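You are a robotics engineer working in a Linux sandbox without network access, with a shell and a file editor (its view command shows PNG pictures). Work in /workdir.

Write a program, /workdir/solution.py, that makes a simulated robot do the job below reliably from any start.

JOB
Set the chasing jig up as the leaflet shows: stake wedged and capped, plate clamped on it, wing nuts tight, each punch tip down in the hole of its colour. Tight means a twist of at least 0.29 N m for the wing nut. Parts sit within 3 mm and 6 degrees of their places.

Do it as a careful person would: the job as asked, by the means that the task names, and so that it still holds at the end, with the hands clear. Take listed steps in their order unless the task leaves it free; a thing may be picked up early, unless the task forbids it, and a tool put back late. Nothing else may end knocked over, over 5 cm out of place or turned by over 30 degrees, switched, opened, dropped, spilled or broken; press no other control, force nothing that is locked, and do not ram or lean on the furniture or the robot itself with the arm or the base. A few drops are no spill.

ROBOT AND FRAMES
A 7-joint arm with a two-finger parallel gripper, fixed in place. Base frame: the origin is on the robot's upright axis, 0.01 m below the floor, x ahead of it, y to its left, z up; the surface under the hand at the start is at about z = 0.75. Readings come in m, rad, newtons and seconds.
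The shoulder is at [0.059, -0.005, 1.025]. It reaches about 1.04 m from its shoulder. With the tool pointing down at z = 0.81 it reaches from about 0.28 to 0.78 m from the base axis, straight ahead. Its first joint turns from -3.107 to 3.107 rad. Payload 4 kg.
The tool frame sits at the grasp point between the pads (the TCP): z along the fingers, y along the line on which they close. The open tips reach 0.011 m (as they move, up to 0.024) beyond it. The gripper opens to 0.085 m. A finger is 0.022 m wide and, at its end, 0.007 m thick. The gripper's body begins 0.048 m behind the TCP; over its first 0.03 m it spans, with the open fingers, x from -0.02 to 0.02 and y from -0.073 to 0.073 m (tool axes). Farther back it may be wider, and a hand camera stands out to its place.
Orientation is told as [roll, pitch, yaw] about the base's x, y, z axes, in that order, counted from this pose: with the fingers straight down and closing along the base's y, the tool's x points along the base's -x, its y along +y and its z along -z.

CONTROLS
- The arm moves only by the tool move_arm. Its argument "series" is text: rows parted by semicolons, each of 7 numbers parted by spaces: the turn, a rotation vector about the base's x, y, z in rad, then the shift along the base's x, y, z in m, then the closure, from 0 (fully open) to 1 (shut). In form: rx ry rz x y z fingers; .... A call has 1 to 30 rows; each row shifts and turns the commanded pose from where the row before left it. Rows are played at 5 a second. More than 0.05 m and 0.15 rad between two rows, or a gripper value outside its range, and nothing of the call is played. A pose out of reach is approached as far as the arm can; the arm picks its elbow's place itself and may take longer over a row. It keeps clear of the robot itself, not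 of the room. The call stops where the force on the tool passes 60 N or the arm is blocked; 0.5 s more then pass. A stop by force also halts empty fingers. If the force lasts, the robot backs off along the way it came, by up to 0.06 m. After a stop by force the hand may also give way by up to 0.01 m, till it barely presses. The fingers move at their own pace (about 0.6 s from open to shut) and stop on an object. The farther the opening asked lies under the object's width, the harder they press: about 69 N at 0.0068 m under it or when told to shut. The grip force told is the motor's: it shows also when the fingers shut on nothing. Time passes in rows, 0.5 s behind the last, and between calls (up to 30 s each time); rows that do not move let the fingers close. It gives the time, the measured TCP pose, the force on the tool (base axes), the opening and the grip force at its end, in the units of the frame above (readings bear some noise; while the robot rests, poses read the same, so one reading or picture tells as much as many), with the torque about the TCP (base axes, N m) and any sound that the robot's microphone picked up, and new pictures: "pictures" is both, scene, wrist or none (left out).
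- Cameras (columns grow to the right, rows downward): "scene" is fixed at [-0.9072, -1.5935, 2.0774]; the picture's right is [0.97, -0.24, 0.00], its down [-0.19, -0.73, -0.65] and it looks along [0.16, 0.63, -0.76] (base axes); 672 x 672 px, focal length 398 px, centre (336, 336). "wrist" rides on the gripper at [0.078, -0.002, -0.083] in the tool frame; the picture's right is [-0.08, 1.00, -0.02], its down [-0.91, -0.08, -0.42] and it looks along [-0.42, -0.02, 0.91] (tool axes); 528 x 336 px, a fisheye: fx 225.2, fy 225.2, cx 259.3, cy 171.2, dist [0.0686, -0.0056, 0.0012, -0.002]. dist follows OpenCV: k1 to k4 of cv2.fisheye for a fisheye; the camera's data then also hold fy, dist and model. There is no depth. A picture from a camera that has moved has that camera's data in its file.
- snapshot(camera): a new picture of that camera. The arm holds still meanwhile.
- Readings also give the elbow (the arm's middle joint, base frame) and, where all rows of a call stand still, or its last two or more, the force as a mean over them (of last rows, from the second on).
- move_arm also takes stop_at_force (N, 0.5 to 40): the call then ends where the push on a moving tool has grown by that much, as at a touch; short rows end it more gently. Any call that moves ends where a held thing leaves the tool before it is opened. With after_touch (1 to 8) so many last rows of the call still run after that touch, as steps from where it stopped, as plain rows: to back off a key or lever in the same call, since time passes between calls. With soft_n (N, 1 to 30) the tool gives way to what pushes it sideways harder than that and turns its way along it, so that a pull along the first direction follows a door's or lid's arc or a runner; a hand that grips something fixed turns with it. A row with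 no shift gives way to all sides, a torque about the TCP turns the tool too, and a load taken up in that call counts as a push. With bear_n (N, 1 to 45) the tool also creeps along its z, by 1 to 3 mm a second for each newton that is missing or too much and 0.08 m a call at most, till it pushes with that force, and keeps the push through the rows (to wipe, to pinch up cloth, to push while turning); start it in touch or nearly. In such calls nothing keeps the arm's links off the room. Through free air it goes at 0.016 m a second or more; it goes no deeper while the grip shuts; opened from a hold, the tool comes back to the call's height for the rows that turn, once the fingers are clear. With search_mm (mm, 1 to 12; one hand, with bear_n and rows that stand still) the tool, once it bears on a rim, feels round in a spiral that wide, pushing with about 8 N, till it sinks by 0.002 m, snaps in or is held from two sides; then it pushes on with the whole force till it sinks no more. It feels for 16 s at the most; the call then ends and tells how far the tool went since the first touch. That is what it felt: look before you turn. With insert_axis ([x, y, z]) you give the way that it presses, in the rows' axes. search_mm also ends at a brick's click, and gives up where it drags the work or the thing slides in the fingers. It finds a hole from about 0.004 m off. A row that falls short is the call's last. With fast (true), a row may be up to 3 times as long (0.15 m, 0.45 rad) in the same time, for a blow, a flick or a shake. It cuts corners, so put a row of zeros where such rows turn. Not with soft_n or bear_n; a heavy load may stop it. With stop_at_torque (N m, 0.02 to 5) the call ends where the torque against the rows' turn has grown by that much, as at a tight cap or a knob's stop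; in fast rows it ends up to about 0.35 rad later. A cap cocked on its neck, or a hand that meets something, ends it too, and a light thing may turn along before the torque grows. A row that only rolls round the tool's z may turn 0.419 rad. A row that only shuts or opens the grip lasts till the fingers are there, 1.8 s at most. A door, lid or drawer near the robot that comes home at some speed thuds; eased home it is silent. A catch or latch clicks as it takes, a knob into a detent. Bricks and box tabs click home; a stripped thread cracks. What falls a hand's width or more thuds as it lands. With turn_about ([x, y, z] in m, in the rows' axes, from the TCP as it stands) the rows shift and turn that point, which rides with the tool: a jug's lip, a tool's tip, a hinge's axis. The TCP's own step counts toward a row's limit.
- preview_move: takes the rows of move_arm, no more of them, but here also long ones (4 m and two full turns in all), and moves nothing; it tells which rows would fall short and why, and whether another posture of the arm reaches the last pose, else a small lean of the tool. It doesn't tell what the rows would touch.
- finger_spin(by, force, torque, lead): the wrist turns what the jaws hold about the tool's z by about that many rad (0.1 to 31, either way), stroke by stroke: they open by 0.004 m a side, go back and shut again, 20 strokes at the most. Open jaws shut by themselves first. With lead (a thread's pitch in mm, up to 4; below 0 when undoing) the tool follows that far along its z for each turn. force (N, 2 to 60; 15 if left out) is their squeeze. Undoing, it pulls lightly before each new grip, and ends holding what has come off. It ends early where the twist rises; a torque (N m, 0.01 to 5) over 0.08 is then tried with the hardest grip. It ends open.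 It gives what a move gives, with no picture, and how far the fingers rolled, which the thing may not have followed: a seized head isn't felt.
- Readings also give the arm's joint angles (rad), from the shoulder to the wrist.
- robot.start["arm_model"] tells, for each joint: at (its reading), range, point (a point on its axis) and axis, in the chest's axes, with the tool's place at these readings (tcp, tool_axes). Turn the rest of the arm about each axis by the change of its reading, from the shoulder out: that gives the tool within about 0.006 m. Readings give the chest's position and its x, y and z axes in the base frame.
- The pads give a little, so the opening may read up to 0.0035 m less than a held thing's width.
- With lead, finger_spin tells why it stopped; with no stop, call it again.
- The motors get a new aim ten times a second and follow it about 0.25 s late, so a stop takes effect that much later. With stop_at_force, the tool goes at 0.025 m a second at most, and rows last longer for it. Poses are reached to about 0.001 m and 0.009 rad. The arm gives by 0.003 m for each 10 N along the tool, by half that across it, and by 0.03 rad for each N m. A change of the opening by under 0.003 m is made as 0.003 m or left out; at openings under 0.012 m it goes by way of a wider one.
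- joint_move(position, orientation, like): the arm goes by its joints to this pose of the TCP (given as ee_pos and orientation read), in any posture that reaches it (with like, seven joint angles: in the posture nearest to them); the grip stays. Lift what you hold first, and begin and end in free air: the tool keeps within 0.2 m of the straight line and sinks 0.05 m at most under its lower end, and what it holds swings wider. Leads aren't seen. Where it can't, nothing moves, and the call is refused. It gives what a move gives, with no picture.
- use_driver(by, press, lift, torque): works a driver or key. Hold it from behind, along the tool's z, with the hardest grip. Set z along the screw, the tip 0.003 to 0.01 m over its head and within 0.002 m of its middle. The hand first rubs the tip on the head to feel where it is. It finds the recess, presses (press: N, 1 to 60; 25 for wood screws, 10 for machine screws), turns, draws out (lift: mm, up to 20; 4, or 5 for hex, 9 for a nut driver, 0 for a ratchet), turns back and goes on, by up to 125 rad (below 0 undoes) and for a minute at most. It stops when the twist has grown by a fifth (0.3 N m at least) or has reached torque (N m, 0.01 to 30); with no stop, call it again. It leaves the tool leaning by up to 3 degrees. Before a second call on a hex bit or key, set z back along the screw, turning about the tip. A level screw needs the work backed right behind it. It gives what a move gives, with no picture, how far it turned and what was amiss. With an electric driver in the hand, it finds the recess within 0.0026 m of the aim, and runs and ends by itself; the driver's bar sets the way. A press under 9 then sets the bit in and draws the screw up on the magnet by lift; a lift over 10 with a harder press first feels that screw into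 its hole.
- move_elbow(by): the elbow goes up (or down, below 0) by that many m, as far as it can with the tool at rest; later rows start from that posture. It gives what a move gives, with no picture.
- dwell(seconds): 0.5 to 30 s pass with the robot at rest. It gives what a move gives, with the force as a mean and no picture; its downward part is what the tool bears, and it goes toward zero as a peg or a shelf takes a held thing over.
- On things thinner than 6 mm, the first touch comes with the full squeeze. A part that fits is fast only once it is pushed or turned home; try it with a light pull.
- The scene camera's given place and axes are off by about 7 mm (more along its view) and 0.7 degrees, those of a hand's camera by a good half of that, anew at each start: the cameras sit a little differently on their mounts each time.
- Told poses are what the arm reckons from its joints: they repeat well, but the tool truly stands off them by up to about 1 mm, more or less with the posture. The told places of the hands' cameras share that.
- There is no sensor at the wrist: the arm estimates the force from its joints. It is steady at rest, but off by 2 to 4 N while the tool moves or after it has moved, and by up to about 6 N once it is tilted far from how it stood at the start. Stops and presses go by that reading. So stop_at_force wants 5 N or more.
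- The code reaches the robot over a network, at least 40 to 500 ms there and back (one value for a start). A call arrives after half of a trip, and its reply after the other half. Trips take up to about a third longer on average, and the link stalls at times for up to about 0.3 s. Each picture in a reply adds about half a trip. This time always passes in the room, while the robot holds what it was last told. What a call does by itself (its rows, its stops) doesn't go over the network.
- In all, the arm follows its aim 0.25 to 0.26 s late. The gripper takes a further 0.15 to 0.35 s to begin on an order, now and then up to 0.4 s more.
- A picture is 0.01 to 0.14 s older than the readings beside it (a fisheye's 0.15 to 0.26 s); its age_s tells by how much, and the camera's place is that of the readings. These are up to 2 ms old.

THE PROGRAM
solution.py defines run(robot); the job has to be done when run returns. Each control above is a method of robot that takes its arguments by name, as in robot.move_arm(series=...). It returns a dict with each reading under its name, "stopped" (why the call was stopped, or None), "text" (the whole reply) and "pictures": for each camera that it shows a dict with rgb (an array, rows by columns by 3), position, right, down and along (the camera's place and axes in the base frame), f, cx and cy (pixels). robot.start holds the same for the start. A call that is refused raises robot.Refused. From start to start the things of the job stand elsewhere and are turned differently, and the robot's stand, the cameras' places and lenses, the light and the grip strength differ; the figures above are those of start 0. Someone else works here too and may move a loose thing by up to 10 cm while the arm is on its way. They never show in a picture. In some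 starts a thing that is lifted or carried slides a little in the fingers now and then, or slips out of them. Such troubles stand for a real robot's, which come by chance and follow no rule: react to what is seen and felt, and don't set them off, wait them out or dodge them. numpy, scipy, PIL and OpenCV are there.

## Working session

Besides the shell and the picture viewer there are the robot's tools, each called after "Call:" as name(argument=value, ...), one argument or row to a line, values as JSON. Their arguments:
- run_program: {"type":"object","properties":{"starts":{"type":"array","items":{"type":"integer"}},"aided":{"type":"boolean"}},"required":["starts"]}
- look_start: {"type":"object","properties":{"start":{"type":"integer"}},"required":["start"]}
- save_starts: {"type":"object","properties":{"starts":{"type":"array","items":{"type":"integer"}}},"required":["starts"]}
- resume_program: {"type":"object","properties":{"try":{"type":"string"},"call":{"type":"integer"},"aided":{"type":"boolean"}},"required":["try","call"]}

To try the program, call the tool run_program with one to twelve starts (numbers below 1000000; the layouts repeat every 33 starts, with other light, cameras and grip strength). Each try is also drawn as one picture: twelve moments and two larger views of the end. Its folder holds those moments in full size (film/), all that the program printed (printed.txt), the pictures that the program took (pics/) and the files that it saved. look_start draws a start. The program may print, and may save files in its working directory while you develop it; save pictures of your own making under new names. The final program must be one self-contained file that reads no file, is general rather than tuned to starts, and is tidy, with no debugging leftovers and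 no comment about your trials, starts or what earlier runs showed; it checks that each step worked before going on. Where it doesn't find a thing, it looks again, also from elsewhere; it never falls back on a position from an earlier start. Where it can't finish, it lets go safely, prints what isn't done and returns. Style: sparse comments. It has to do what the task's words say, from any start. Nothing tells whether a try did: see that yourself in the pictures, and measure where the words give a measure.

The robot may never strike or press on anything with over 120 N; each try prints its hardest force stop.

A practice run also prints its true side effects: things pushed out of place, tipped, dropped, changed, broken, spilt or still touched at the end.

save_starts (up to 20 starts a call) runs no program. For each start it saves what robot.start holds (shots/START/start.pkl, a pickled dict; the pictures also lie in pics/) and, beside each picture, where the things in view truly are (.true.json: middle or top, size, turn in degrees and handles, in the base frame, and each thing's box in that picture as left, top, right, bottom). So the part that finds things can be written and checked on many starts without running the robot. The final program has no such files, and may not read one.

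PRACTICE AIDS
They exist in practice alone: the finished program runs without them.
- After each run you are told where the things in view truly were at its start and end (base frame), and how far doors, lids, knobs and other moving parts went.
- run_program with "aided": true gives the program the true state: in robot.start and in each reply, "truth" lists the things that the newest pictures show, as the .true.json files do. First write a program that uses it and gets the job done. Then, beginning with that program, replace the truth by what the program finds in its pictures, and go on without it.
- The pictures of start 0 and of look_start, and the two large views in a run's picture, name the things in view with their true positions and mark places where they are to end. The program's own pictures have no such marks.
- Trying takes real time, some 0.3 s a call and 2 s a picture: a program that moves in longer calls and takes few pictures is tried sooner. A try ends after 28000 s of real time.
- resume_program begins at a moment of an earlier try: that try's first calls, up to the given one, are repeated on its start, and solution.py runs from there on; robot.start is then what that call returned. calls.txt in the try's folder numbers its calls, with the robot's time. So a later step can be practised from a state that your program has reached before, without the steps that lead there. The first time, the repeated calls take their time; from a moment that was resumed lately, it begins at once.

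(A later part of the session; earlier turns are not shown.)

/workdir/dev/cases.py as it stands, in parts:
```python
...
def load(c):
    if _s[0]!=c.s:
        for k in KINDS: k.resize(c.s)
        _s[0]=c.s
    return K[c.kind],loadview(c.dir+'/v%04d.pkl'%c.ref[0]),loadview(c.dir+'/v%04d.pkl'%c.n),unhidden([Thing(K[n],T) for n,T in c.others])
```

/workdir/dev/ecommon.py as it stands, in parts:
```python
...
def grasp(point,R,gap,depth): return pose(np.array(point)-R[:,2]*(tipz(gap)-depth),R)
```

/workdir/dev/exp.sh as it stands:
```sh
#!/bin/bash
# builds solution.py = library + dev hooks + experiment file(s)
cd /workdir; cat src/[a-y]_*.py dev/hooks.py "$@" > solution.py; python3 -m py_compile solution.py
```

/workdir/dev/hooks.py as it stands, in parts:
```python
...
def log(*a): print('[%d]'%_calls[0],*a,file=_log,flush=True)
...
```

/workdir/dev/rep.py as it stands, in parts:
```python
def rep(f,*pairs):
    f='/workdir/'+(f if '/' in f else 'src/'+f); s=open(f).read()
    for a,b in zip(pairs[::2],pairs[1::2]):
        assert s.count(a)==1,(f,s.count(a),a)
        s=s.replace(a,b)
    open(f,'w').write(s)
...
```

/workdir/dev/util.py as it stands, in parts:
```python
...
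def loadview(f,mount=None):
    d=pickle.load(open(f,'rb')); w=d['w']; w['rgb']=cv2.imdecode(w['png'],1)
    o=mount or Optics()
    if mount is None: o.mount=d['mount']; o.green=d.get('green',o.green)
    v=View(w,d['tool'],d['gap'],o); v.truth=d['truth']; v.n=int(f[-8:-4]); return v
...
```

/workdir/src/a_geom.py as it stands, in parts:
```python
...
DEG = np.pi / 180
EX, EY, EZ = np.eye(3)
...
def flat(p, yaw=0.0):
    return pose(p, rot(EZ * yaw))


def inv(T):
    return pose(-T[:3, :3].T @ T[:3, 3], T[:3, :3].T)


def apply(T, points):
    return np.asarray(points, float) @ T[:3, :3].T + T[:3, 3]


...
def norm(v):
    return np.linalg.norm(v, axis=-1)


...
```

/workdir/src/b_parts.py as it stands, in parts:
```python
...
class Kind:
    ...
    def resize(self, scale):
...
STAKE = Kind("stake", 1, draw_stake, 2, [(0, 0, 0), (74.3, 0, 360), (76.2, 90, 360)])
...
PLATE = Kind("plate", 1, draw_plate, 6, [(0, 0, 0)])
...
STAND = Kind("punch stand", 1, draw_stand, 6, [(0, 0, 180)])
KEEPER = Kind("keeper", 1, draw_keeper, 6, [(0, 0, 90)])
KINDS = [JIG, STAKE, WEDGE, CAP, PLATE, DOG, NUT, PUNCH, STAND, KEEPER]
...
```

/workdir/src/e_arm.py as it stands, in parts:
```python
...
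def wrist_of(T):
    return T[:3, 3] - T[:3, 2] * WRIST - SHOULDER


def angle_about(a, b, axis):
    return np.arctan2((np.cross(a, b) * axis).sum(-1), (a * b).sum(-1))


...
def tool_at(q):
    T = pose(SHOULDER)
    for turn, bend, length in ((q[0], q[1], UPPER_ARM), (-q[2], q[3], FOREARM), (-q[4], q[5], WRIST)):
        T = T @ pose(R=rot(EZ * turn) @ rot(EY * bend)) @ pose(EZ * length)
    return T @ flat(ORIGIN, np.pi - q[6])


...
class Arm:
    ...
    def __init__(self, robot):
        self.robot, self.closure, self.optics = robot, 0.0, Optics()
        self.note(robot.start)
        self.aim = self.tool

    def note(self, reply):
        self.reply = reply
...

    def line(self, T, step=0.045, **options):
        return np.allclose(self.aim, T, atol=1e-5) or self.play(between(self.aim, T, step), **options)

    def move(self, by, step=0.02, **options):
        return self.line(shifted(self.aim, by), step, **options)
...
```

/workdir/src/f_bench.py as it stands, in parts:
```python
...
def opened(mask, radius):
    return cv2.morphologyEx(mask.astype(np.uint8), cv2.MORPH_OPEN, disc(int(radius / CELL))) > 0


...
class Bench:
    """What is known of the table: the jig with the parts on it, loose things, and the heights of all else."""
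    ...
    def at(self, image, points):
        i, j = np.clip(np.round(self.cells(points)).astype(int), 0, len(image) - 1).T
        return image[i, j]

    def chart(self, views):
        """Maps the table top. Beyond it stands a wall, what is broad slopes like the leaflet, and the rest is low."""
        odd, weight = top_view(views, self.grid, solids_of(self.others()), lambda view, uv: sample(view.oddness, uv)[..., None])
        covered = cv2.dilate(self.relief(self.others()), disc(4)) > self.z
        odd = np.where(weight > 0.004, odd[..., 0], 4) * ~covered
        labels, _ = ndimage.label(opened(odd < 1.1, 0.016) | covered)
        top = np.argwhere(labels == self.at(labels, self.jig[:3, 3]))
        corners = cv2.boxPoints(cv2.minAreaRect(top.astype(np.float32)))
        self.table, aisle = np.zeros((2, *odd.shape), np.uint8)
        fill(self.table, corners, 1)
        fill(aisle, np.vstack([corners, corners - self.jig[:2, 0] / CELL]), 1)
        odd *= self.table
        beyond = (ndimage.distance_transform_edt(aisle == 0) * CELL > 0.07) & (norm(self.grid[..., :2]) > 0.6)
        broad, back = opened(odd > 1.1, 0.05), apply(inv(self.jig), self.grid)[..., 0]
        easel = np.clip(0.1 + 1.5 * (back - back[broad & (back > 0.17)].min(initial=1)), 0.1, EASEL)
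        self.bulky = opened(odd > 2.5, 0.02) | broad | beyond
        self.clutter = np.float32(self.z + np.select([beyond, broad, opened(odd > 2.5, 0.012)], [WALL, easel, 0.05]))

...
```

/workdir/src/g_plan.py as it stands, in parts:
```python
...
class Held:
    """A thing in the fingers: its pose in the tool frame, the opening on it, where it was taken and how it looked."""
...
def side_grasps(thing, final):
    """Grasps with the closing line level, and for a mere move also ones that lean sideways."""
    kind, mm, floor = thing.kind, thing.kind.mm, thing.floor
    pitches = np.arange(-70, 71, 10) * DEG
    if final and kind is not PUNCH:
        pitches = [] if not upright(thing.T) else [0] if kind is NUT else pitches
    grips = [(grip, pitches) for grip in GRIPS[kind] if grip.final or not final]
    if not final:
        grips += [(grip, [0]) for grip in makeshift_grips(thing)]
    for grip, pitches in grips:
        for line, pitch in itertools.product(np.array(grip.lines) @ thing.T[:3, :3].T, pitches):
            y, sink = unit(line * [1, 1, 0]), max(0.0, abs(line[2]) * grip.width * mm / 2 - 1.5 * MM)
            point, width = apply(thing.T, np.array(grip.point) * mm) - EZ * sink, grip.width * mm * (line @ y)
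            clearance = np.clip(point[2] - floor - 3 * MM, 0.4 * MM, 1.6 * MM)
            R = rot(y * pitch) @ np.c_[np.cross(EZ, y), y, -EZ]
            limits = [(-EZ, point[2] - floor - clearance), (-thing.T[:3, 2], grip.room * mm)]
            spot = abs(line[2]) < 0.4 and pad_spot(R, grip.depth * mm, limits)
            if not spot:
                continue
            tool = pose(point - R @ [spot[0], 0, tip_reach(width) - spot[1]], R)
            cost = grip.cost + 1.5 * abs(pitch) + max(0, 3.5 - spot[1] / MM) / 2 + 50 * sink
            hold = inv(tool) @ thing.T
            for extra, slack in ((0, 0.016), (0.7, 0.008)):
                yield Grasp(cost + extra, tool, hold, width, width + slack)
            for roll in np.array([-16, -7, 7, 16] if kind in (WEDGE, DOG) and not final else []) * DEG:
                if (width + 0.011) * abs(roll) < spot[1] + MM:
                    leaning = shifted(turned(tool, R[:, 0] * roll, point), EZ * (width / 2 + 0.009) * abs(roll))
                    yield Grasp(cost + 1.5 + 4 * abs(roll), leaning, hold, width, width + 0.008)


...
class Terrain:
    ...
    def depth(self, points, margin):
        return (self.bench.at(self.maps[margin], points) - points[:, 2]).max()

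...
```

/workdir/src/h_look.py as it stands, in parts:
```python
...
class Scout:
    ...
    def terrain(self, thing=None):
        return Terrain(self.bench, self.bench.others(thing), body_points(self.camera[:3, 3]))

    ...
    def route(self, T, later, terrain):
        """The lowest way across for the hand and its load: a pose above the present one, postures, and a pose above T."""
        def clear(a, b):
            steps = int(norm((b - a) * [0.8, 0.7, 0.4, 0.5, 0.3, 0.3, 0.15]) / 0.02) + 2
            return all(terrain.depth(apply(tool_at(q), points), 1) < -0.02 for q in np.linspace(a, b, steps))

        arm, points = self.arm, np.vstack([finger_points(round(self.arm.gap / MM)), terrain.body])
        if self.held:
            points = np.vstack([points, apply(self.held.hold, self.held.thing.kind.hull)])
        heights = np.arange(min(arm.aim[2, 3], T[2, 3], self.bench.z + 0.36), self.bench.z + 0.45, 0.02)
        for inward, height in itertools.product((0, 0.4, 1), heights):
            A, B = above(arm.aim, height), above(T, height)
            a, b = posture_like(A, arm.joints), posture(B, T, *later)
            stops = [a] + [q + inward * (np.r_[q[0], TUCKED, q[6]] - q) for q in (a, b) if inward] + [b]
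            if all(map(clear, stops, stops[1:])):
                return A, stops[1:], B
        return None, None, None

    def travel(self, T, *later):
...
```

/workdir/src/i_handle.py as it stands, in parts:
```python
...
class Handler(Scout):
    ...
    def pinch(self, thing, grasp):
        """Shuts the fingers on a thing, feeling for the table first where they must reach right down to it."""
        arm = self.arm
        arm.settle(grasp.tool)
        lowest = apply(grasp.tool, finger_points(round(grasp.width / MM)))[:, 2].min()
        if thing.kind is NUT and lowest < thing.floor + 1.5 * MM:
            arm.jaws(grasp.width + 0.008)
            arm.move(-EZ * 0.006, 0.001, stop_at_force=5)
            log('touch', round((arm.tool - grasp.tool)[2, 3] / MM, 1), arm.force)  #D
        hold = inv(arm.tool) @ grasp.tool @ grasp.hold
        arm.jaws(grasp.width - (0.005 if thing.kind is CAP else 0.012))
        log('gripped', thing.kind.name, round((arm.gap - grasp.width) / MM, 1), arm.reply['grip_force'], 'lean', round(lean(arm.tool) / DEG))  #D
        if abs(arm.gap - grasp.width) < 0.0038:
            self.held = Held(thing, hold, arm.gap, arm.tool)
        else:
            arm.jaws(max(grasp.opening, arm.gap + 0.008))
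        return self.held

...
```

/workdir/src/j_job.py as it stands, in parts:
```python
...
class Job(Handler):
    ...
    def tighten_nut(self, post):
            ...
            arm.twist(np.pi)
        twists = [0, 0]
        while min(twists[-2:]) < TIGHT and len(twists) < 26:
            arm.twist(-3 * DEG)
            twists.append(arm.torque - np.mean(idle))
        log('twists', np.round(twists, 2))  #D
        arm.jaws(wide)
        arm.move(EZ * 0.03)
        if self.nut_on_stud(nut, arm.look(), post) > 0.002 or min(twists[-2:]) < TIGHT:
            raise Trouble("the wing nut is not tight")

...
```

Call:
save_starts(
  starts=[2060,2061,2062,2063,2064,2065,2066,2067,2068,2069,2070,2071,2072,2073,2074,2075,2076,2077,2078,2079],
)

```text
shots/2060: start.pkl, pics/000_scene.true.json, pics/000_wrist.true.json
shots/2061: start.pkl, pics/000_scene.true.json, pics/000_wrist.true.json
shots/2062: start.pkl, pics/000_scene.true.json, pics/000_wrist.true.json
shots/2063: start.pkl, pics/000_scene.true.json, pics/000_wrist.true.json
shots/2064: start.pkl, pics/000_scene.true.json, pics/000_wrist.true.json
shots/2065: start.pkl, pics/000_scene.true.json, pics/000_wrist.true.json
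shots/2066: start.pkl, pics/000_scene.true.json, pics/000_wrist.true.json
shots/2067: start.pkl, pics/000_scene.true.json, pics/000_wrist.true.json
shots/2068: start.pkl, pics/000_scene.true.json, pics/000_wrist.true.json
shots/2069: start.pkl, pics/000_scene.true.json, pics/000_wrist.true.json
shots/2070: start.pkl, pics/000_scene.true.json, pics/000_wrist.true.json
shots/2071: start.pkl, pics/000_scene.true.json, pics/000_wrist.true.json
shots/2072: start.pkl, pics/000_scene.true.json, pics/000_wrist.true.json
shots/2073: start.pkl, pics/000_scene.true.json, pics/000_wrist.true.json
shots/2074: start.pkl, pics/000_scene.true.json, pics/000_wrist.true.json
shots/2075: start.pkl, pics/000_scene.true.json, pics/000_wrist.true.json
shots/2076: start.pkl, pics/000_scene.true.json, pics/000_wrist.true.json
shots/2077: start.pkl, pics/000_scene.true.json, pics/000_wrist.true.json
shots/2078: start.pkl, pics/000_scene.true.json, pics/000_wrist.true.json
shots/2079: start.pkl, pics/000_scene.true.json, pics/000_wrist.true.json
```

Call:
save_starts(
  starts=[2080,2081,2082,2083,2084,2085,2086,2087,2088,2089,2090,2091,2092,2093,2094,2095,2096,2097,2098,2099],
)

```text
shots/2080: start.pkl, pics/000_scene.true.json, pics/000_wrist.true.json
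shots/2081: start.pkl, pics/000_scene.true.json, pics/000_wrist.true.json
shots/2082: start.pkl, pics/000_scene.true.json, pics/000_wrist.true.json
shots/2083: start.pkl, pics/000_scene.true.json, pics/000_wrist.true.json
shots/2084: start.pkl, pics/000_scene.true.json, pics/000_wrist.true.json
shots/2085: start.pkl, pics/000_scene.true.json, pics/000_wrist.true.json
shots/2086: start.pkl, pics/000_scene.true.json, pics/000_wrist.true.json
shots/2087: start.pkl, pics/000_scene.true.json, pics/000_wrist.true.json
shots/2088: start.pkl, pics/000_scene.true.json, pics/000_wrist.true.json
shots/2089: start.pkl, pics/000_scene.true.json, pics/000_wrist.true.json
shots/2090: start.pkl, pics/000_scene.true.json, pics/000_wrist.true.json
shots/2091: start.pkl, pics/000_scene.true.json, pics/000_wrist.true.json
shots/2092: start.pkl, pics/000_scene.true.json, pics/000_wrist.true.json
shots/2093: start.pkl, pics/000_scene.true.json, pics/000_wrist.true.json
shots/2094: start.pkl, pics/000_scene.true.json, pics/000_wrist.true.json
shots/2095: start.pkl, pics/000_scene.true.json, pics/000_wrist.true.json
shots/2096: start.pkl, pics/000_scene.true.json, pics/000_wrist.true.json
shots/2097: start.pkl, pics/000_scene.true.json, pics/000_wrist.true.json
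shots/2098: start.pkl, pics/000_scene.true.json, pics/000_wrist.true.json
shots/2099: start.pkl, pics/000_scene.true.json, pics/000_wrist.true.json
```

```bash
cd /workdir && cat > dev/tilts.py <<'EOF'
import glob,json,collections,re
R=collections.defaultdict(lambda:collections.defaultdict(set))
for f in glob.glob('/workdir/shots/*/pics/*.true.json'):
    s=int(f.split('/')[3])
    for t in json.load(open(f))['things']:
        R[re.sub(r'\w+ banded ','',t['name'])][round(t.get('tilt',-10)/10)*10].add(s)
for n,d in R.items(): print(n,{k:(len(v) if len(v)>14 else sorted(v)) for k,v in d.items()})
EOF
python3 dev/tilts.py
```

```text
round steel stake {0: 137}
pale wedge {0: 135}
leather cap {0: 134}
fish scale plate {0: 138}
clamp dog {0: 138}
punch {0: 138}
wing nut {90: 138}
stake keeper {0: 32}
punch stand {0: 50}
leaflet {0: [5, 9, 2022, 2057]}
chasing beater {90: [2060], 0: [2018]}
```

```bash
cd /workdir && python3 - <<'EOF'
import json,glob
for s in (2060,2018):
  for c in ('scene','wrist'):
    for t in json.load(open(f'shots/{s}/pics/000_{c}.true.json'))['things']:
        if 'beater' in t['name']: print(s,c,t)
import pickle
R={}
for d in glob.glob('runs/0[123]*'):
    for f in sorted(glob.glob(d+'/v*.pkl'))[:18]:
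        for t in pickle.load(open(f,'rb')).get('truth') or []:
            if any(k in t['name'] for k in('beater','keeper','stand','leaflet')): R.setdefault((t['name'],t['tilt']),{})[d.split('start')[1]]=round(1000*(t['foot_top_z'][1]-t['foot_top_z'][0]))
for k,v in R.items(): print(k,v)
EOF
rm -rf shots/20[0-5]? shots/20[7-9]?; df -h /workdir | tail -1
```

```text
2060 scene {'name': 'chasing beater', 'centre': [0.675, -0.49, 0.756], 'size': [0.295, 0.047, 0.039], 'yaw': -64.0, 'tilt': 90, 'foot_top_z': [0.732, 0.779], 'box': [575, 304, 634, 341]}
2060 wrist {'name': 'chasing beater', 'centre': [0.675, -0.49, 0.756], 'size': [0.295, 0.047, 0.039], 'yaw': -64.0, 'tilt': 90, 'foot_top_z': [0.732, 0.779], 'box': [84, 192, 206, 256]}
2018 scene {'name': 'chasing beater', 'centre': [0.621, -0.547, 0.768], 'size': [0.312, 0.05, 0.041], 'yaw': -45.0, 'tilt': 0, 'foot_top_z': [0.747, 0.788], 'box': [110, 294, 170, 323]}
2018 wrist {'name': 'chasing beater', 'centre': [0.621, -0.547, 0.768], 'size': [0.312, 0.05, 0.041], 'yaw': -45.0, 'tilt': 0, 'foot_top_z': [0.747, 0.788], 'box': [141, 155, 226, 254]}
('punch stand', 0) {'4': 50, '6': 50, '108': 54, '100': 50, '104': 53, '41': 53, '111': 50, '21': 56, '44': 53, '5': 53, '18': 56, '101': 51, '40': 55, '3': 54, '8': 53, '2': 51, '1': 50, '0': 50, '39': 50, '109': 50, '27': 50, '13': 56, '19': 53, '102': 54, '103': 50, '49': 55, '7': 55, '11': 53, '26': 50, '24': 55, '52': 53, '16': 55, '54': 56}
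('chasing beater', 90) {'4': 43, '40': 44, '27': 44, '103': 43, '7': 44, '0': 45}
('leaflet', 0) {'4': 249, '6': 263, '108': 276, '100': 283, '104': 286, '41': 272, '111': 276, '21': 278, '44': 286, '5': 286, '101': 249, '40': 267, '3': 253, '8': 272, '2': 249, '1': 283, '0': 251, '39': 263, '109': 265, '27': 270, '13': 284, '19': 257, '102': 253, '103': 249, '49': 250, '7': 267, '11': 286, '26': 255, '24': 251, '52': 257, '16': 250, '54': 278}
('stake keeper', 0) {'6': 38, '108': 41, '100': 38, '104': 41, '41': 41, '111': 39, '21': 43, '44': 41, '5': 41, '101': 39, '40': 42, '4': 39, '3': 42, '8': 41, '2': 39, '1': 38, '0': 38, '39': 38, '27': 38, '13': 43, '19': 41, '102': 42, '103': 39, '49': 43, '7': 42, '11': 41, '26': 38, '24': 42, '52': 41, '16': 43, '54': 43}
('chasing beater', 0) {'6': 36, '108': 36, '100': 36, '104': 41, '41': 38, '111': 39, '21': 38, '44': 37, '5': 41, '18': 39, '101': 37, '3': 40, '8': 38, '2': 37, '1': 36, '39': 36, '13': 40, '19': 39, '102': 40, '49': 36, '11': 37, '26': 40, '24': 37, '52': 39, '16': 36, '54': 38}
('stake keeper', 90) {'109': 78}
/dev/vda        252G  4.0G   78G   5% /
```

View /workdir/shots/2060/pics/000_wrist.png

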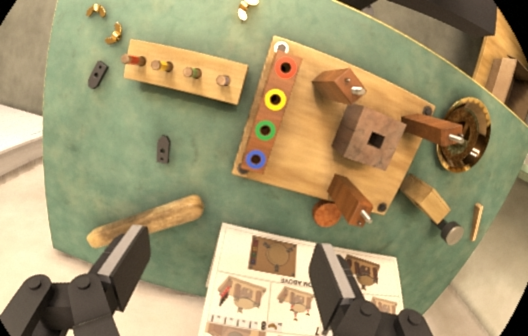

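```bash
cd /workdir && python3 - <<'EOF'
exec(open('/workdir/dev/rep.py').read())
rep('b_parts.py','6, [(0, 0, 90)])','6, [(0, 0, 90), (90, 0, 180)])')
rep('f_bench.py','''        labels, _ = ndimage.label(opened(odd < 1.1, 0.016) | covered)
        top = np.argwhere(labels == self.at(labels, self.jig[:3, 3]))
''','''        plain = opened(odd < 1.1, 0.016) | covered
        labels, _ = ndimage.label(plain | (norm(self.grid - apply(self.jig, EX * 0.1)) < 0.34))
        top = np.argwhere(plain & (labels == self.at(labels, self.jig[:3, 3])))
''')
rep('h_look.py','''        def clear(a, b):
            steps = int(norm((b - a) * [0.8, 0.7, 0.4, 0.5, 0.3, 0.3, 0.15]) / 0.02) + 2
            return all(terrain.depth(apply(tool_at(q), points), 1) < -0.02 for q in np.linspace(a, b, steps))
''','''        def too_near(stops):
            for a, b in zip(stops, stops[1:]):
                for q in np.linspace(a, b, int(norm((b - a) * [0.8, 0.7, 0.4, 0.5, 0.3, 0.3, 0.15]) / 0.02) + 2):
                    yield terrain.depth(apply(tool_at(q), points), 1) > -0.02
''','''            if all(map(clear, stops, stops[1:])):
                return A, stops[1:], B
        return None, None, None
''','''            if not any(too_near(stops)):
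                break
        # A hand that already stands too near something may leave by the highest way.
        return A, None if any(itertools.dropwhile(bool, too_near(stops))) else stops[1:], B
''')
rep('e_arm.py','''            self.aim = self.tool
            return self.reply
''','''            self.aim = self.tool if self.reply["stopped"] else T
            return self.reply
''','''    def line(self, T, step=0.045, **options):
''','''    def line(self, T, step=0.045, **options):
        if overreach(self.aim) and T[2, 3] > self.aim[2, 3]:
            step = min(step, 0.006)
''','''def angle_about(a, b, axis):''','''def overreach(T):
    """How far the wrist is beyond the distance at which the shoulder still lifts with ease."""
    return max(0.0, norm(wrist_of(T)[:2]) - 0.63)


def angle_about(a, b, axis):''')
rep('g_plan.py','''+ 50 * sink
''','''+ 50 * sink
            cost += 40 * overreach(tool) * (kind is STAKE)
''')
rep('i_handle.py','''        if abs(arm.gap - grasp.width) < 0.0038:
            self.held = Held(thing, hold, arm.gap, arm.tool)
''','''        if -0.0036 < arm.gap - grasp.width < (0.008 if thing.kind is PLATE else 0.0038):
            self.held = Held(thing, hold, min(arm.gap, grasp.width), arm.tool)
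''')
rep('j_job.py','post) > 0.002 or','post) > 0.004 or')
EOF
for d in runs/0[23]*; do grep -H "DROPPED" $d/log.txt 2>/dev/null | cut -c6-130; done; for d in runs/0[23]*; do grep -H -B2 "left the tool" $d/trace.txt 2>/dev/null | sed -E "s/'position.*\} ->/->/; s/orientation.*//; s/; the commanded pose is now the measured one//" | cut -c6-200; done
```

```text
029_start3/log.txt:[602] DROPPED wing nut at [0.6374 0.0238 0.021 ] from [0.6393 0.0332]
036_start39/log.txt:[204] DROPPED dog at [0.4261 0.0055 0.0304] from [0.4259 0.0038]
036_start39/log.txt:[269] DROPPED wing nut at [ 0.5528 -0.0182  0.0596] from [0.5836 0.0918]
039_start100/log.txt:[317] DROPPED wing nut at [0.1664 0.5035 0.0747] from [0.1874 0.5295]
039_start103/log.txt:[528] DROPPED wing nut at [ 0.5344 -0.3479  0.049 ] from [ 0.5778 -0.2826]
039_start109/log.txt:[593] DROPPED wing nut at [0.407  0.2273 0.0572] from [0.3153 0.3051]
039_start109/log.txt:[615] DROPPED wing nut at [0.4429 0.2367 0.0401] from [0.4302 0.2405]
024_start4/trace.txt-24 move_arm {'stop_at_force': 9, 'n': 2, 'd': [0.3, 0.0, -40.0], 'g': 52.8} -> ee_pos=[0.5977, -0.1709, 0.7648] 
024_start4/trace.txt-25 move_arm {'n': 1, 'd': [0.0, 0.0, 0.0], 'g': 52.8} -> ee_pos=[0.5977, -0.1706, 0.7651] 
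024_start4/trace.txt:26 move_arm {'n': 1, 'd': [0.0, 0.0, 0.0], 'g': 24.8} -> stopped=stopped in row 1: the held thing left the tool ee_pos=[0.599, -0.1716, 0.7716] 
024_start4/trace.txt-27 move_arm {'n': 1, 'd': [0.0, 0.0, 40.0], 'g': 24.8} -> ee_pos=[0.598, -0.1713, 0.809] 
024_start4/trace.txt:28 joint_move {-> stopped=the held thing left the tool ee_pos=[0.5979, -0.1714, 0.8088] 

024_start4/trace.txt-94 move_arm {'n': 8, 'd': [0.0, 0.0, 0.0], 'g': 49.7} -> ee_pos=[0.5557, 0.1267, 0.9108] 
024_start4/trace.txt-95 move_arm {'n': 1, 'd': [0.0, 0.0, 0.0], 'g': 36.7} -> ee_pos=[0.5557, 0.1272, 0.911] 
024_start4/trace.txt:96 move_arm {'stop_at_torque': 0.5, 'n': 8, 'd': [0.0, 0.0, -0.6], 'g': 36.7} -> stopped=stopped in row 8: the held thing left the tool ee_pos=[0.5561, 0.1266, 0.9099] 

024_start4/trace.txt-202 move_arm {'n': 1, 'd': [0.0, 0.0, 0.0], 'g': 49.7} -> ee_pos=[0.5537, 0.1382, 0.9226] 
024_start4/trace.txt-203 move_arm {'n': 8, 'd': [0.0, 0.0, 0.0], 'g': 49.7} -> ee_pos=[0.5529, 0.1354, 0.9194] 
024_start4/trace.txt:204 move_arm {'n': 1, 'd': [0.0, 0.0, 0.0], 'g': 36.7} -> stopped=stopped in row 1: the held thing left the tool ee_pos=[0.5516, 0.1361, 0.919] 
029_start3/trace.txt-557 move_arm {'stop_at_force': 9, 'n': 2, 'd': [0.9, -0.3, -39.6], 'g': 56.5} -> ee_pos=[0.6385, 0.0024, 0.761] 
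029_start3/trace.txt-558 move_arm {'n': 1, 'd': [0.0, 0.0, -1.0], 'g': 56.5} -> ee_pos=[0.6385, 0.0023, 0.7596] 
029_start3/trace.txt:559 move_arm {'n': 1, 'd': [0.0, 0.0, 0.0], 'g': 28.5} -> stopped=stopped in row 1: the held thing left the tool ee_pos=[0.6388, 0.0025, 0.7596] 

029_start3/trace.txt-599 move_arm {'n': 1, 'd': [0.0, 0.0, 0.0], 'g': 28.6} -> ee_pos=[0.6372, 0.0132, 0.7592] 
029_start3/trace.txt-600 move_arm {'pictures': 'wrist', 'n': 1, 'd': [0.0, 0.0, 0.0], 'g': 28.6} -> ee_pos=[0.6373, 0.0132, 0.7592] 
029_start3/trace.txt:601 move_arm {'n': 2, 'd': [0.0, 0.0, 15.0], 'g': 28.6} -> stopped=stopped in row 2: the held thing left the tool ee_pos=[0.6363, 0.0135, 0.7713] 
035_start5/trace.txt-91 move_arm {'n': 5, 'd': [-0.3, -0.0, -191.2], 'g': 27.1} -> ee_pos=[0.4672, 0.3028, 0.7932] 
035_start5/trace.txt-92 move_arm {'pictures': 'wrist', 'n': 1, 'd': [0.0, 0.0, 0.0], 'g': 27.1} -> ee_pos=[0.4672, 0.303, 0.7934] 
035_start5/trace.txt:93 move_arm {'stop_at_force': 6, 'n': 8, 'd': [0.0, 0.0, -23.0], 'g': 27.1} -> stopped=stopped in row 8: the held thing left the tool ee_pos=[0.4672, 0.3034, 0.77] 
036_start39/trace.txt-201 move_arm {'pictures': 'wrist', 'n': 1, 'd': [0.0, 0.0, 0.0], 'g': 8.8} -> ee_pos=[0.4254, 0.003, 0.7634] 
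036_start39/trace.txt-202 move_arm {'n': 2, 'd': [0.0, 0.0, 15.0], 'g': 8.8} -> ee_pos=[0.4255, 0.0032, 0.7789] 
036_start39/trace.txt:203 move_arm {'n': 4, 'd': [0.0, 0.0, 160.0], 'g': 8.8} -> stopped=stopped in row 1: the held thing left the tool ee_pos=[0.4259, 0.003, 0.7889] 

036_start39/trace.txt-266 move_arm {'n': 2, 'd': [0.0, 0.0, 15.0], 'g': 26.0} -> ee_pos=[0.5859, 0.0664, 0.7784] 
036_start39/trace.txt-267 move_arm {'n': 1, 'd': [0.0, 0.0, 40.0], 'g': 26.0} -> ee_pos=[0.5855, 0.0663, 0.8183] 
036_start39/trace.txt:268 joint_move {-> stopped=the held thing left the tool ee_pos=[0.5457, -0.0299, 0.8174] 
039_start100/trace.txt-314 move_arm {'n': 2, 'd': [0.0, 0.0, 15.0], 'g': 24.7} -> ee_pos=[0.2128, 0.5212, 0.7802] 
039_start100/trace.txt-315 move_arm {'n': 2, 'd': [0.0, 0.0, 80.0], 'g': 24.7} -> ee_pos=[0.2127, 0.5211, 0.8606] 
039_start100/trace.txt:316 joint_move {-> stopped=the held thing left the tool ee_pos=[0.1785, 0.5016, 0.836] 
039_start102/trace.txt-139 joint_move {-> ee_pos=[0.1662, 0.5295, 0.9895] 
039_start102/trace.txt-140 move_arm {'n': 4, 'd': [-0.2, 0.2, -179.2], 'g': 0.0} -> ee_pos=[0.1657, 0.5296, 0.812] 
039_start102/trace.txt:141 move_arm {'stop_at_force': 6, 'n': 14, 'd': [0.0, 0.0, -40.0], 'g': 0.0} -> stopped=stopped in row 14: the held thing left the tool ee_pos=[0.1643, 0.5302, 0.7712] 
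039_start103/trace.txt-525 move_arm {'n': 2, 'd': [0.0, 0.0, 15.0], 'g': 26.7} -> ee_pos=[0.5774, -0.2623, 0.7839] 
039_start103/trace.txt-526 move_arm {'n': 1, 'd': [0.0, 0.0, 40.0], 'g': 26.7} -> ee_pos=[0.5775, -0.2621, 0.8235] 
039_start103/trace.txt:527 joint_move {-> stopped=the held thing left the tool ee_pos=[0.5309, -0.3372, 0.8097] 
039_start109/trace.txt-590 joint_move REFUSED it found no way there; nothing moved
039_start109/trace.txt-591 move_arm {'stop_at_force': 15, 'n': 10, 'd': [35.0, -25.2, -3.2], 'g': 26.7} -> ee_pos=[0.3674, 0.259, 0.8262] 
039_start109/trace.txt:592 joint_move {-> stopped=the held thing left the tool ee_pos=[0.4109, 0.2166, 0.8276] 

039_start109/trace.txt-612 move_arm {'n': 2, 'd': [0.0, 0.0, 15.0], 'g': 24.9} -> ee_pos=[0.4551, 0.2299, 0.7871] 
039_start109/trace.txt-613 move_arm {'n': 1, 'd': [0.0, 0.0, 20.0], 'g': 24.9} -> ee_pos=[0.4545, 0.2302, 0.8067] 
039_start109/trace.txt:614 joint_move {-> stopped=the held thing left the tool ee_pos=[0.4545, 0.2271, 0.8074] 
```

```bash
cd /workdir && dev/exp.sh && python3 - <<'EOF'
exec(open('/workdir/dev/util.py').read())
import re
for r in sorted(glob.glob('/workdir/runs/03[69]*')):
    L=open(r+'/log.txt').read(); m=re.search(r'jig \[(.*?)\] (\S+) (\S+)',L); n=int(re.search(r'\[(\d+)\] stock',L)[1])
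    fs=[f for f in sorted(glob.glob(r+'/v*.pkl')) if int(f[-8:-4])<=n]
    o=loadview(fs[-1]).optics; V=[loadview(f,o) for f in fs]
    for k in KINDS: k.resize(float(m[3]))
    b=Bench(flat([float(x) for x in m[1].split()],float(m[2])*DEG),V[:8]); out=[]
    for vs in (V[:8],V):
        b.chart(vs); P=apply(inv(b.jig),b.grid[b.table>0]); out.append(np.r_[P.min(0)[:2],P.max(0)[:2]].round(2))
    print(r[-12:],*out)
EOF
```

```text
/036_start39 [-0.2  -0.5   0.38  0.52] [-0.2  -0.62  0.51  0.57]
/036_start40 [-0.2  -0.62  0.33  0.45] [-0.2  -0.62  0.51  0.57]
/036_start41 [-0.2  -0.51  0.44  0.5 ] [-0.2  -0.62  0.51  0.57]
/036_start44 [-0.2  -0.5   0.39  0.45] [-0.2  -0.63  0.52  0.57]
/036_start52 [-0.2  -0.52  0.37  0.45] [-0.2  -0.62  0.51  0.57]
/036_start54 [-0.35 -0.67  0.38  0.47] [-0.2  -0.62  0.43  0.57]
039_start100 [-0.2  -0.62  0.38  0.46] [-0.2  -0.62  0.51  0.57]
039_start101 [-0.2  -0.49  0.38  0.53] [-0.2  -0.62  0.51  0.57]
039_start102 [-0.2  -0.62  0.38  0.46] [-0.2  -0.62  0.51  0.57]
039_start103 [-0.2  -0.51  0.38  0.49] [-0.2  -0.62  0.51  0.57]
039_start104 [-0.2  -0.48  0.35  0.46] [-0.2  -0.62  0.51  0.57]
039_start108 [-0.2  -0.51  0.37  0.47] [-0.21 -0.62  0.52  0.57]
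039_start109 [-0.2  -0.57  0.42  0.49] [-0.2  -0.57  0.49  0.57]
039_start111 [-0.2  -0.59  0.41  0.38] [-0.2  -0.62  0.51  0.57]
```

```bash
cd /workdir && for d in runs/036_start39 runs/039_start10[039]; do grep -B6 "DROPPED wing" $d/log.txt | grep -E "gripped|ref|DROPPED" | cut -c1-110; done; echo; cat runs/03[69]*/log.txt | grep -A1 "gripped wing" | grep -B1 "tilt [1-9][0-9]" | grep gripped | awk '{print $5,$8}' | sort -n | uniq -c | awk '{printf "%s:%s@%s  ",$1,$2,$3}'
```

```text
[264] gripped wing nut -0.0 73.8 lean 40
[265] ref [-0.4  0.1  0.3] | err [-0.8  0.6 -0.4] yaw -1.8 tilt 90 
[269] DROPPED wing nut at [ 0.5528 -0.0182  0.0596] from [0.5836 0.0918]
[312] gripped wing nut 0.8 66.6 lean 50
[313] ref [ 0.3 -0.1  0.4] | err [0.4 0.4 0.5] yaw -1.3 tilt 90 
[317] DROPPED wing nut at [0.1664 0.5035 0.0747] from [0.1874 0.5295]
[523] gripped wing nut 0.2 74.6 lean 20
[524] ref [-0.1  0.1  0. ] | err [-0.5 -1.8 -0.2] yaw 0.1 tilt 90 
[528] DROPPED wing nut at [ 0.5344 -0.3479  0.049 ] from [ 0.5778 -0.2826]
[586] gripped wing nut -0.0 67.2 lean 50
[587] ref [0.2 0.1 0.2] | err [-0.7  0.5 -1. ] yaw 0.6 tilt 90 
[593] DROPPED wing nut at [0.407  0.2273 0.0572] from [0.3153 0.3051]
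[610] gripped wing nut 1.6 67.3 lean 50
[611] ref [ 0.1 -0.1  0.2] | err [-0.5 -0.5  0.6] yaw -0.8 tilt 90 
[615] DROPPED wing nut at [0.4429 0.2367 0.0401] from [0.4302 0.2405]

1:-1.1@0  1:-0.2@10  1:-0.2@20  1:-0.0@0  3:-0.0@20  2:-0.0@40  1:-0.0@50  2:0.0@0  2:0.0@20  1:0.0@40  1:0.1@0  2:0.1@10  4:0.1@20  1:0.1@30  1:0.2@0  2:0.2@10  2:0.2@20  1:0.2@30  1:0.3@0  1:0.3@10  1:0.3@30  1:0.4@0  2:0.4@10  1:0.4@20  1:0.4@30  2:0.7@0  1:0.8@0  1:0.8@50  2:0.9@10  1:1.0@60  3:1.1@10  1:1.2@10  1:1.3@50  2:1.4@10  1:1.4@50  1:1.4@60  1:1.6@50  1:2.3@0  
```

Call:
run_program(
  starts=[101,109,112,113,114,116,117,119],
  aided=true,
)

```text
start 101: the program ran to its end; ended at 1263 s after 654 calls; force stops 0; side effects: none; picture: runs/045_start101/film.png
truly, at the start (base frame, m): round steel stake middle [0.74, 0.512, 0.771], turned -143.0 degrees; pale wedge middle [0.407, 0.619, 0.743], turned -53.0 degrees; leather cap middle [0.621, 0.495, 0.742], turned -31.0 degrees; fish scale plate middle [0.386, 0.42, 0.742], turned -163.0 degrees; clamp dog middle [0.328, 0.125, 0.738], turned -61.0 degrees; clamp dog middle [0.72, -0.015, 0.738], turned 45.0 degrees; clamp dog middle [0.412, -0.055, 0.738], turned -162.0 degrees; red banded punch middle [0.556, -0.128, 0.786], turned 15.0 degrees; yellow banded punch middle [0.602, -0.199, 0.786], turned -47.0 degrees; green banded punch middle [0.579, -0.163, 0.786], turned -105.0 degrees; blue banded punch middle [0.533, -0.092, 0.786], turned -106.0 degrees; wing nut middle [0.576, -0.303, 0.741], turned -147.0 degrees; wing nut middle [0.501, -0.223, 0.741], turned 107.0 degrees; stake keeper middle [0.621, 0.362, 0.753], turned -38.0 degrees
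truly, at the end (base frame, m): fish scale plate middle [0.494, 0.162, 0.854], turned -5.0 degrees; clamp dog middle [0.438, 0.235, 0.868], turned 128.0 degrees; clamp dog middle [0.586, 0.174, 0.868], turned 8.0 degrees; clamp dog middle [0.459, 0.075, 0.868], turned -112.0 degrees; red banded punch middle [0.466, -0.001, 0.804], turned -23.0 degrees; yellow banded punch middle [0.51, 0.005, 0.804], turned 14.0 degrees; green banded punch middle [0.554, 0.01, 0.804], turned 43.0 degrees; blue banded punch middle [0.598, 0.017, 0.804], turned 33.0 degrees; wing nut middle [0.459, 0.074, 0.883], turned -62.0 degrees; wing nut middle [0.437, 0.236, 0.883], turned -34.0 degrees; wing nut middle [0.588, 0.174, 0.883], turned 127.0 degrees; stake keeper middle [0.621, 0.362, 0.753], turned -38.0 degrees; punch stand middle [0.567, -0.145, 0.758], turned -57.0 degrees; leaflet middle [0.829, 0.216, 0.858], turned -82.0 degrees
The chasing jig is set up.

start 109: the program ran to its end; ended at 1386 s after 673 calls; force stops 0; side effects: none; picture: runs/045_start109/film.png
truly, at the start (base frame, m): round steel stake middle [0.271, 0.698, 0.787], turned -107.0 degrees; pale wedge middle [-0.105, 0.763, 0.76], turned -56.0 degrees; leather cap middle [0.052, 0.798, 0.759], turned 67.0 degrees; fish scale plate middle [0.012, 0.581, 0.759], turned 127.0 degrees; clamp dog middle [0.547, 0.433, 0.755], turned 65.0 degrees; clamp dog middle [0.418, 0.211, 0.755], turned -133.0 degrees; clamp dog middle [0.5, 0.095, 0.755], turned 57.0 degrees; red banded punch middle [0.468, 0.371, 0.803], turned -23.0 degrees; yellow banded punch middle [0.504, 0.348, 0.803], turned -2.0 degrees; green banded punch middle [0.54, 0.326, 0.803], turned -133.0 degrees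; blue banded punch middle [0.577, 0.303, 0.803], turned 179.0 degrees; wing nut middle [0.402, 0.321, 0.758], turned 73.0 degrees; wing nut middle [0.322, 0.297, 0.758], turned 38.0 degrees; wing nut middle [0.237, 0.297, 0.758], turned 27.0 degrees
truly, at the end (base frame, m): pale wedge middle [0.23, 0.48, 0.804], turned -46.0 degrees; fish scale plate middle [0.242, 0.494, 0.872], turned 82.0 degrees; clamp dog middle [0.311, 0.558, 0.886], turned 43.0 degrees; clamp dog middle [0.152, 0.52, 0.886], turned 164.0 degrees; clamp dog middle [0.265, 0.401, 0.886], turned -77.0 degrees; red banded punch middle [0.314, 0.344, 0.821], turned -49.0 degrees; yellow banded punch middle [0.348, 0.374, 0.821], turned 74.0 degrees; green banded punch middle [0.381, 0.405, 0.821], turned -65.0 degrees; blue banded punch middle [0.413, 0.436, 0.821], turned -40.0 degrees; wing nut middle [0.312, 0.559, 0.901], turned 8.0 degrees; wing nut middle [0.265, 0.4, 0.901], turned 4.0 degrees; wing nut middle [0.151, 0.52, 0.901], turned 27.0 degrees; stake keeper middle [0.137, 0.681, 0.789], turned 3.0 degrees; punch stand middle [0.522, 0.337, 0.775], turned -32.0 degrees
The chasing jig is set up.

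start 112: the program ran to its end; ended at 925 s after 225 calls; force stops 0; side effects: none; picture: runs/045_start112/film.png
truly, at the start (base frame, m): round steel stake middle [0.686, 0.021, 0.777], turned 32.0 degrees; pale wedge middle [0.395, 0.183, 0.747], turned 106.0 degrees; leather cap middle [0.42, 0.387, 0.746], turned -169.0 degrees; fish scale plate middle [0.607, 0.407, 0.746], turned 173.0 degrees; clamp dog middle [0.427, -0.541, 0.741], turned 108.0 degrees; clamp dog middle [0.431, -0.23, 0.741], turned -100.0 degrees; clamp dog middle [0.572, -0.464, 0.741], turned -19.0 degrees; red banded punch middle [0.637, -0.373, 0.795], turned 17.0 degrees; yellow banded punch middle [0.601, -0.236, 0.795], turned -92.0 degrees; green banded punch middle [0.613, -0.282, 0.795], turned 59.0 degrees; blue banded punch middle [0.625, -0.327, 0.795], turned 113.0 degrees; wing nut middle [0.552, -0.532, 0.745], turned 165.0 degrees; wing nut middle [0.689, -0.113, 0.745], turned 46.0 degrees; wing nut middle [0.358, -0.18, 0.745], turned -23.0 degrees; stake keeper middle [0.581, 0.201, 0.757], turned -89.0 degrees
truly, at the end (base frame, m): round steel stake middle [0.708, -0.072, 0.759], turned 108.0 degrees; pale wedge middle [0.395, 0.183, 0.747], turned 106.0 degrees; leather cap middle [0.42, 0.387, 0.746], turned -169.0 degrees; fish scale plate middle [0.607, 0.407, 0.746], turned 173.0 degrees; clamp dog middle [0.427, -0.541, 0.741], turned 108.0 degrees; clamp dog middle [0.431, -0.23, 0.741], turned -100.0 degrees; clamp dog middle [0.572, -0.464, 0.741], turned -19.0 degrees; red banded punch middle [0.637, -0.373, 0.795], turned 17.0 degrees; yellow banded punch middle [0.601, -0.236, 0.795], turned -92.0 degrees; green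 banded punch middle [0.613, -0.282, 0.795], turned 59.0 degrees; blue banded punch middle [0.625, -0.327, 0.795], turned 113.0 degrees; wing nut middle [0.552, -0.532, 0.745], turned 165.0 degrees; wing nut middle [0.689, -0.113, 0.745], turned 46.0 degrees; wing nut middle [0.358, -0.18, 0.745], turned -23.0 degrees; punch stand middle [0.619, -0.305, 0.764], turned -75.0 degrees; leaflet middle [0.86, 0.033, 0.878], turned -91.0 degrees
Stopped because no stake was found. Not done: set the stake, feed the wedge, drive the wedge, cap the stake, lay the plate, centre the plate, set dog 1, set dog 2, set dog 3, start wing nut 1, tighten wing nut 1, start wing nut 2, tighten wing nut 2, start wing nut 3, tighten wing nut 3, rack punch 1, rack punch 2, rack punch 3, rack punch 4.

start 113: the program ran to its end; ended at 1367 s after 725 calls; force stops 0; side effects: none; picture: runs/045_start113/film.png
truly, at the start (base frame, m): round steel stake middle [0.613, 0.199, 0.772], turned -104.0 degrees; pale wedge middle [0.62, 0.361, 0.743], turned -63.0 degrees; leather cap middle [0.61, -0.104, 0.742], turned 100.0 degrees; fish scale plate middle [0.4, 0.18, 0.742], turned -24.0 degrees; clamp dog middle [0.186, -0.512, 0.738], turned 11.0 degrees; clamp dog middle [0.512, -0.438, 0.738], turned -5.0 degrees; clamp dog middle [0.382, -0.574, 0.738], turned 148.0 degrees; red banded punch middle [0.358, -0.461, 0.789], turned 111.0 degrees; yellow banded punch middle [0.365, -0.416, 0.789], turned -10.0 degrees; green banded punch middle [0.372, -0.372, 0.789], turned -92.0 degrees; blue banded punch middle [0.379, -0.327, 0.789], turned 54.0 degrees; wing nut middle [0.256, -0.31, 0.741], turned 152.0 degrees; stake keeper middle [0.542, 0.093,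 0.773], turned -121.0 degrees; leaflet middle [0.795, -0.113, 0.873], turned -99.0 degrees
truly, at the end (base frame, m): pale wedge middle [0.415, -0.085, 0.789], turned -100.0 degrees; fish scale plate middle [0.433, -0.09, 0.861], turned -81.0 degrees; clamp dog middle [0.401, 0.005, 0.876], turned 110.0 degrees; clamp dog middle [0.53, -0.106, 0.876], turned -10.0 degrees; clamp dog middle [0.37, -0.164, 0.876], turned -130.0 degrees; red banded punch middle [0.352, -0.244, 0.807], turned 93.0 degrees; yellow banded punch middle [0.397, -0.252, 0.807], turned -68.0 degrees; green banded punch middle [0.443, -0.26, 0.807], turned -151.0 degrees; blue banded punch middle [0.489, -0.268, 0.807], turned 79.0 degrees; wing nut middle [0.532, -0.106, 0.892], turned -122.0 degrees; wing nut middle [0.4, 0.006, 0.892], turned 61.0 degrees; wing nut middle [0.369, -0.165, 0.892], turned 48.0 degrees; stake keeper middle [0.542, 0.093, 0.773], turned -121.0 degrees; leaflet middle [0.795, -0.113, 0.873], turned -99.0 degrees; punch stand middle [0.369, -0.394, 0.759], turned -99.0 degrees
The chasing jig is set up.

start 114: the program ran to its end; ended at 1628 s after 699 calls; force stops 0; side effects: none; picture: runs/045_start114/film.png
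truly, at the start (base frame, m): round steel stake middle [0.446, 0.617, 0.778], turned 43.0 degrees; pale wedge middle [0.194, 0.688, 0.751], turned 57.0 degrees; leather cap middle [0.531, 0.463, 0.75], turned 155.0 degrees; fish scale plate middle [0.22, 0.455, 0.75], turned 114.0 degrees; clamp dog middle [0.299, 0.198, 0.746], turned 177.0 degrees; clamp dog middle [0.44, -0.053, 0.746], turned -59.0 degrees; clamp dog middle [0.523, 0.113, 0.746], turned -61.0 degrees; red banded punch middle [0.617, 0.162, 0.793], turned 6.0 degrees; yellow banded punch middle [0.685, 0.115, 0.793], turned -173.0 degrees; wing nut middle [0.578, -0.173, 0.749], turned 76.0 degrees; wing nut middle [0.629, -0.011, 0.749], turned 144.0 degrees; stake keeper middle [0.356, 0.59, 0.76], turned -92.0 degrees
truly, at the end (base frame, m): fish scale plate middle [0.404, 0.321, 0.859], turned -79.0 degrees; clamp dog middle [0.481, 0.368, 0.873], turned 33.0 degrees; clamp dog middle [0.408, 0.229, 0.873], turned -88.0 degrees; clamp dog middle [0.324, 0.362, 0.873], turned 153.0 degrees; red banded punch middle [0.446, 0.165, 0.81], turned -27.0 degrees; yellow banded punch middle [0.482, 0.188, 0.81], turned -118.0 degrees; green banded punch middle [0.519, 0.212, 0.81], turned 123.0 degrees; blue banded punch middle [0.554, 0.234, 0.81], turned 108.0 degrees; wing nut middle [0.408, 0.228, 0.888], turned 107.0 degrees; wing nut middle [0.322, 0.362, 0.888], turned -58.0 degrees; wing nut middle [0.481, 0.37, 0.888], turned -68.0 degrees; punch stand middle [0.668, 0.127, 0.766], turned -34.0 degrees; stake keeper middle [0.356, 0.59, 0.76], turned -92.0 degrees
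The chasing jig is set up.

start 116: the program ran to its end; ended at 1666 s after 765 calls; force stops 0; side effects: none; picture: runs/045_start116/film.png
truly, at the start (base frame, m): round steel stake middle [0.151, 0.777, 0.78], turned -31.0 degrees; pale wedge middle [-0.046, 0.715, 0.75], turned -95.0 degrees; fish scale plate middle [0.096, 0.569, 0.749], turned -16.0 degrees; clamp dog middle [0.739, 0.196, 0.745], turned 3.0 degrees; clamp dog middle [0.167, 0.396, 0.745], turned -21.0 degrees; clamp dog middle [0.429, 0.239, 0.745], turned -101.0 degrees; red banded punch middle [0.513, 0.332, 0.797], turned 168.0 degrees; yellow banded punch middle [0.638, 0.275, 0.797], turned 126.0 degrees; green banded punch middle [0.555, 0.313, 0.797], turned -59.0 degrees; blue banded punch middle [0.596, 0.294, 0.797], turned -61.0 degrees; wing nut middle [0.62, 0.452, 0.748], turned -161.0 degrees; wing nut middle [0.496, 0.212, 0.748], turned 143.0 degrees; wing nut middle [0.375, 0.253, 0.748], turned -151.0 degrees; punch stand middle [0.576, 0.304, 0.766], turned -25.0 degrees
truly, at the end (base frame, m): pale wedge middle [0.3, 0.451, 0.798], turned -37.0 degrees; fish scale plate middle [0.312, 0.467, 0.87], turned 81.0 degrees; clamp dog middle [0.351, 0.373, 0.885], turned -67.0 degrees; clamp dog middle [0.372, 0.547, 0.885], turned 53.0 degrees; clamp dog middle [0.211, 0.48, 0.885], turned 172.0 degrees; red banded punch middle [0.414, 0.321, 0.815], turned 144.0 degrees; yellow banded punch middle [0.443, 0.36, 0.815], turned -167.0 degrees; green banded punch middle [0.472, 0.397, 0.815], turned -106.0 degrees; blue banded punch middle [0.501, 0.436, 0.815], turned 65.0 degrees; wing nut middle [0.373, 0.548, 0.902], turned -30.0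 degrees; wing nut middle [0.351, 0.372, 0.902], turned -27.0 degrees; wing nut middle [0.21, 0.479, 0.902], turned 164.0 degrees; stake keeper middle [0.212, 0.674, 0.76], turned -37.0 degrees; punch stand middle [0.576, 0.304, 0.766], turned -25.0 degrees
The chasing jig is set up.

start 117: the program ran to its end; ended at 2027 s after 798 calls; force stops 0; side effects: none; picture: runs/045_start117/film.png
truly, at the start (base frame, m): round steel stake middle [0.754, 0.067, 0.784], turned -111.0 degrees; pale wedge middle [0.801, 0.401, 0.754], turned -26.0 degrees; leather cap middle [0.549, 0.467, 0.752], turned 82.0 degrees; fish scale plate middle [0.533, 0.267, 0.753], turned -129.0 degrees; clamp dog middle [0.468, -0.227, 0.748], turned 111.0 degrees; clamp dog middle [0.621, -0.477, 0.748], turned -41.0 degrees; clamp dog middle [0.561, -0.495, 0.748], turned 41.0 degrees; red banded punch middle [0.685, -0.312, 0.802], turned 91.0 degrees; yellow banded punch middle [0.617, -0.378, 0.802], turned 13.0 degrees; green banded punch middle [0.718, -0.279, 0.802], turned -72.0 degrees; blue banded punch middle [0.651, -0.345, 0.802], turned -114.0 degrees; wing nut middle [0.378, -0.44, 0.751], turned -38.0 degrees; wing nut middle [0.408, -0.038, 0.751], turned 10.0 degrees; wing nut middle [0.513, -0.419, 0.751], turned -165.0 degrees
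truly, at the end (base frame, m): 
The chasing jig is set up.

start 119: the program ran to its end; ended at 1362 s after 699 calls; force stops 0; side effects: none; picture: runs/045_start119/film.png
truly, at the start (base frame, m): round steel stake middle [0.616, 0.108, 0.788], turned 105.0 degrees; pale wedge middle [0.324, 0.397, 0.759], turned 126.0 degrees; leather cap middle [0.638, 0.401, 0.758], turned 118.0 degrees; fish scale plate middle [0.384, 0.219, 0.758], turned 17.0 degrees; clamp dog middle [0.272, -0.055, 0.754], turned -102.0 degrees; clamp dog middle [0.374, -0.347, 0.754], turned 90.0 degrees; clamp dog middle [0.293, -0.211, 0.754], turned 44.0 degrees; red banded punch middle [0.426, -0.452, 0.805], turned -160.0 degrees; yellow banded punch middle [0.443, -0.41, 0.805], turned -38.0 degrees; green banded punch middle [0.476, -0.326, 0.805], turned 159.0 degrees; blue banded punch middle [0.459, -0.368, 0.805], turned 96.0 degrees; wing nut middle [0.259, -0.364, 0.757], turned -144.0 degrees; wing nut middle [0.318, -0.308, 0.757], turned 146.0 degrees; wing nut middle [0.533, -0.393, 0.757], turned -40.0 degrees
truly, at the end (base frame, m): pale wedge middle [0.409, -0.014, 0.806], turned -91.0 degrees; fish scale plate middle [0.429, -0.014, 0.877], turned 0.0 degrees; clamp dog middle [0.527, -0.015, 0.892], turned -1.0 degrees; clamp dog middle [0.377, -0.099, 0.892], turned -121.0 degrees; clamp dog middle [0.38, 0.074, 0.892], turned 118.0 degrees; red banded punch middle [0.371, -0.18, 0.823], turned -143.0 degrees; yellow banded punch middle [0.419, -0.181, 0.823], turned 59.0 degrees; green banded punch middle [0.466, -0.182, 0.823], turned 115.0 degrees; blue banded punch middle [0.513, -0.183, 0.823], turned 109.0 degrees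; wing nut middle [0.38, 0.075, 0.908], turned 120.0 degrees; wing nut middle [0.529, -0.016, 0.908], turned 100.0 degrees; wing nut middle [0.376, -0.1, 0.908], turned 92.0 degrees; leaflet middle [0.797, 0.018, 0.887], turned -97.0 degrees; stake keeper middle [0.555, 0.245, 0.769], turned -106.0 degrees
The chasing jig is set up.
```

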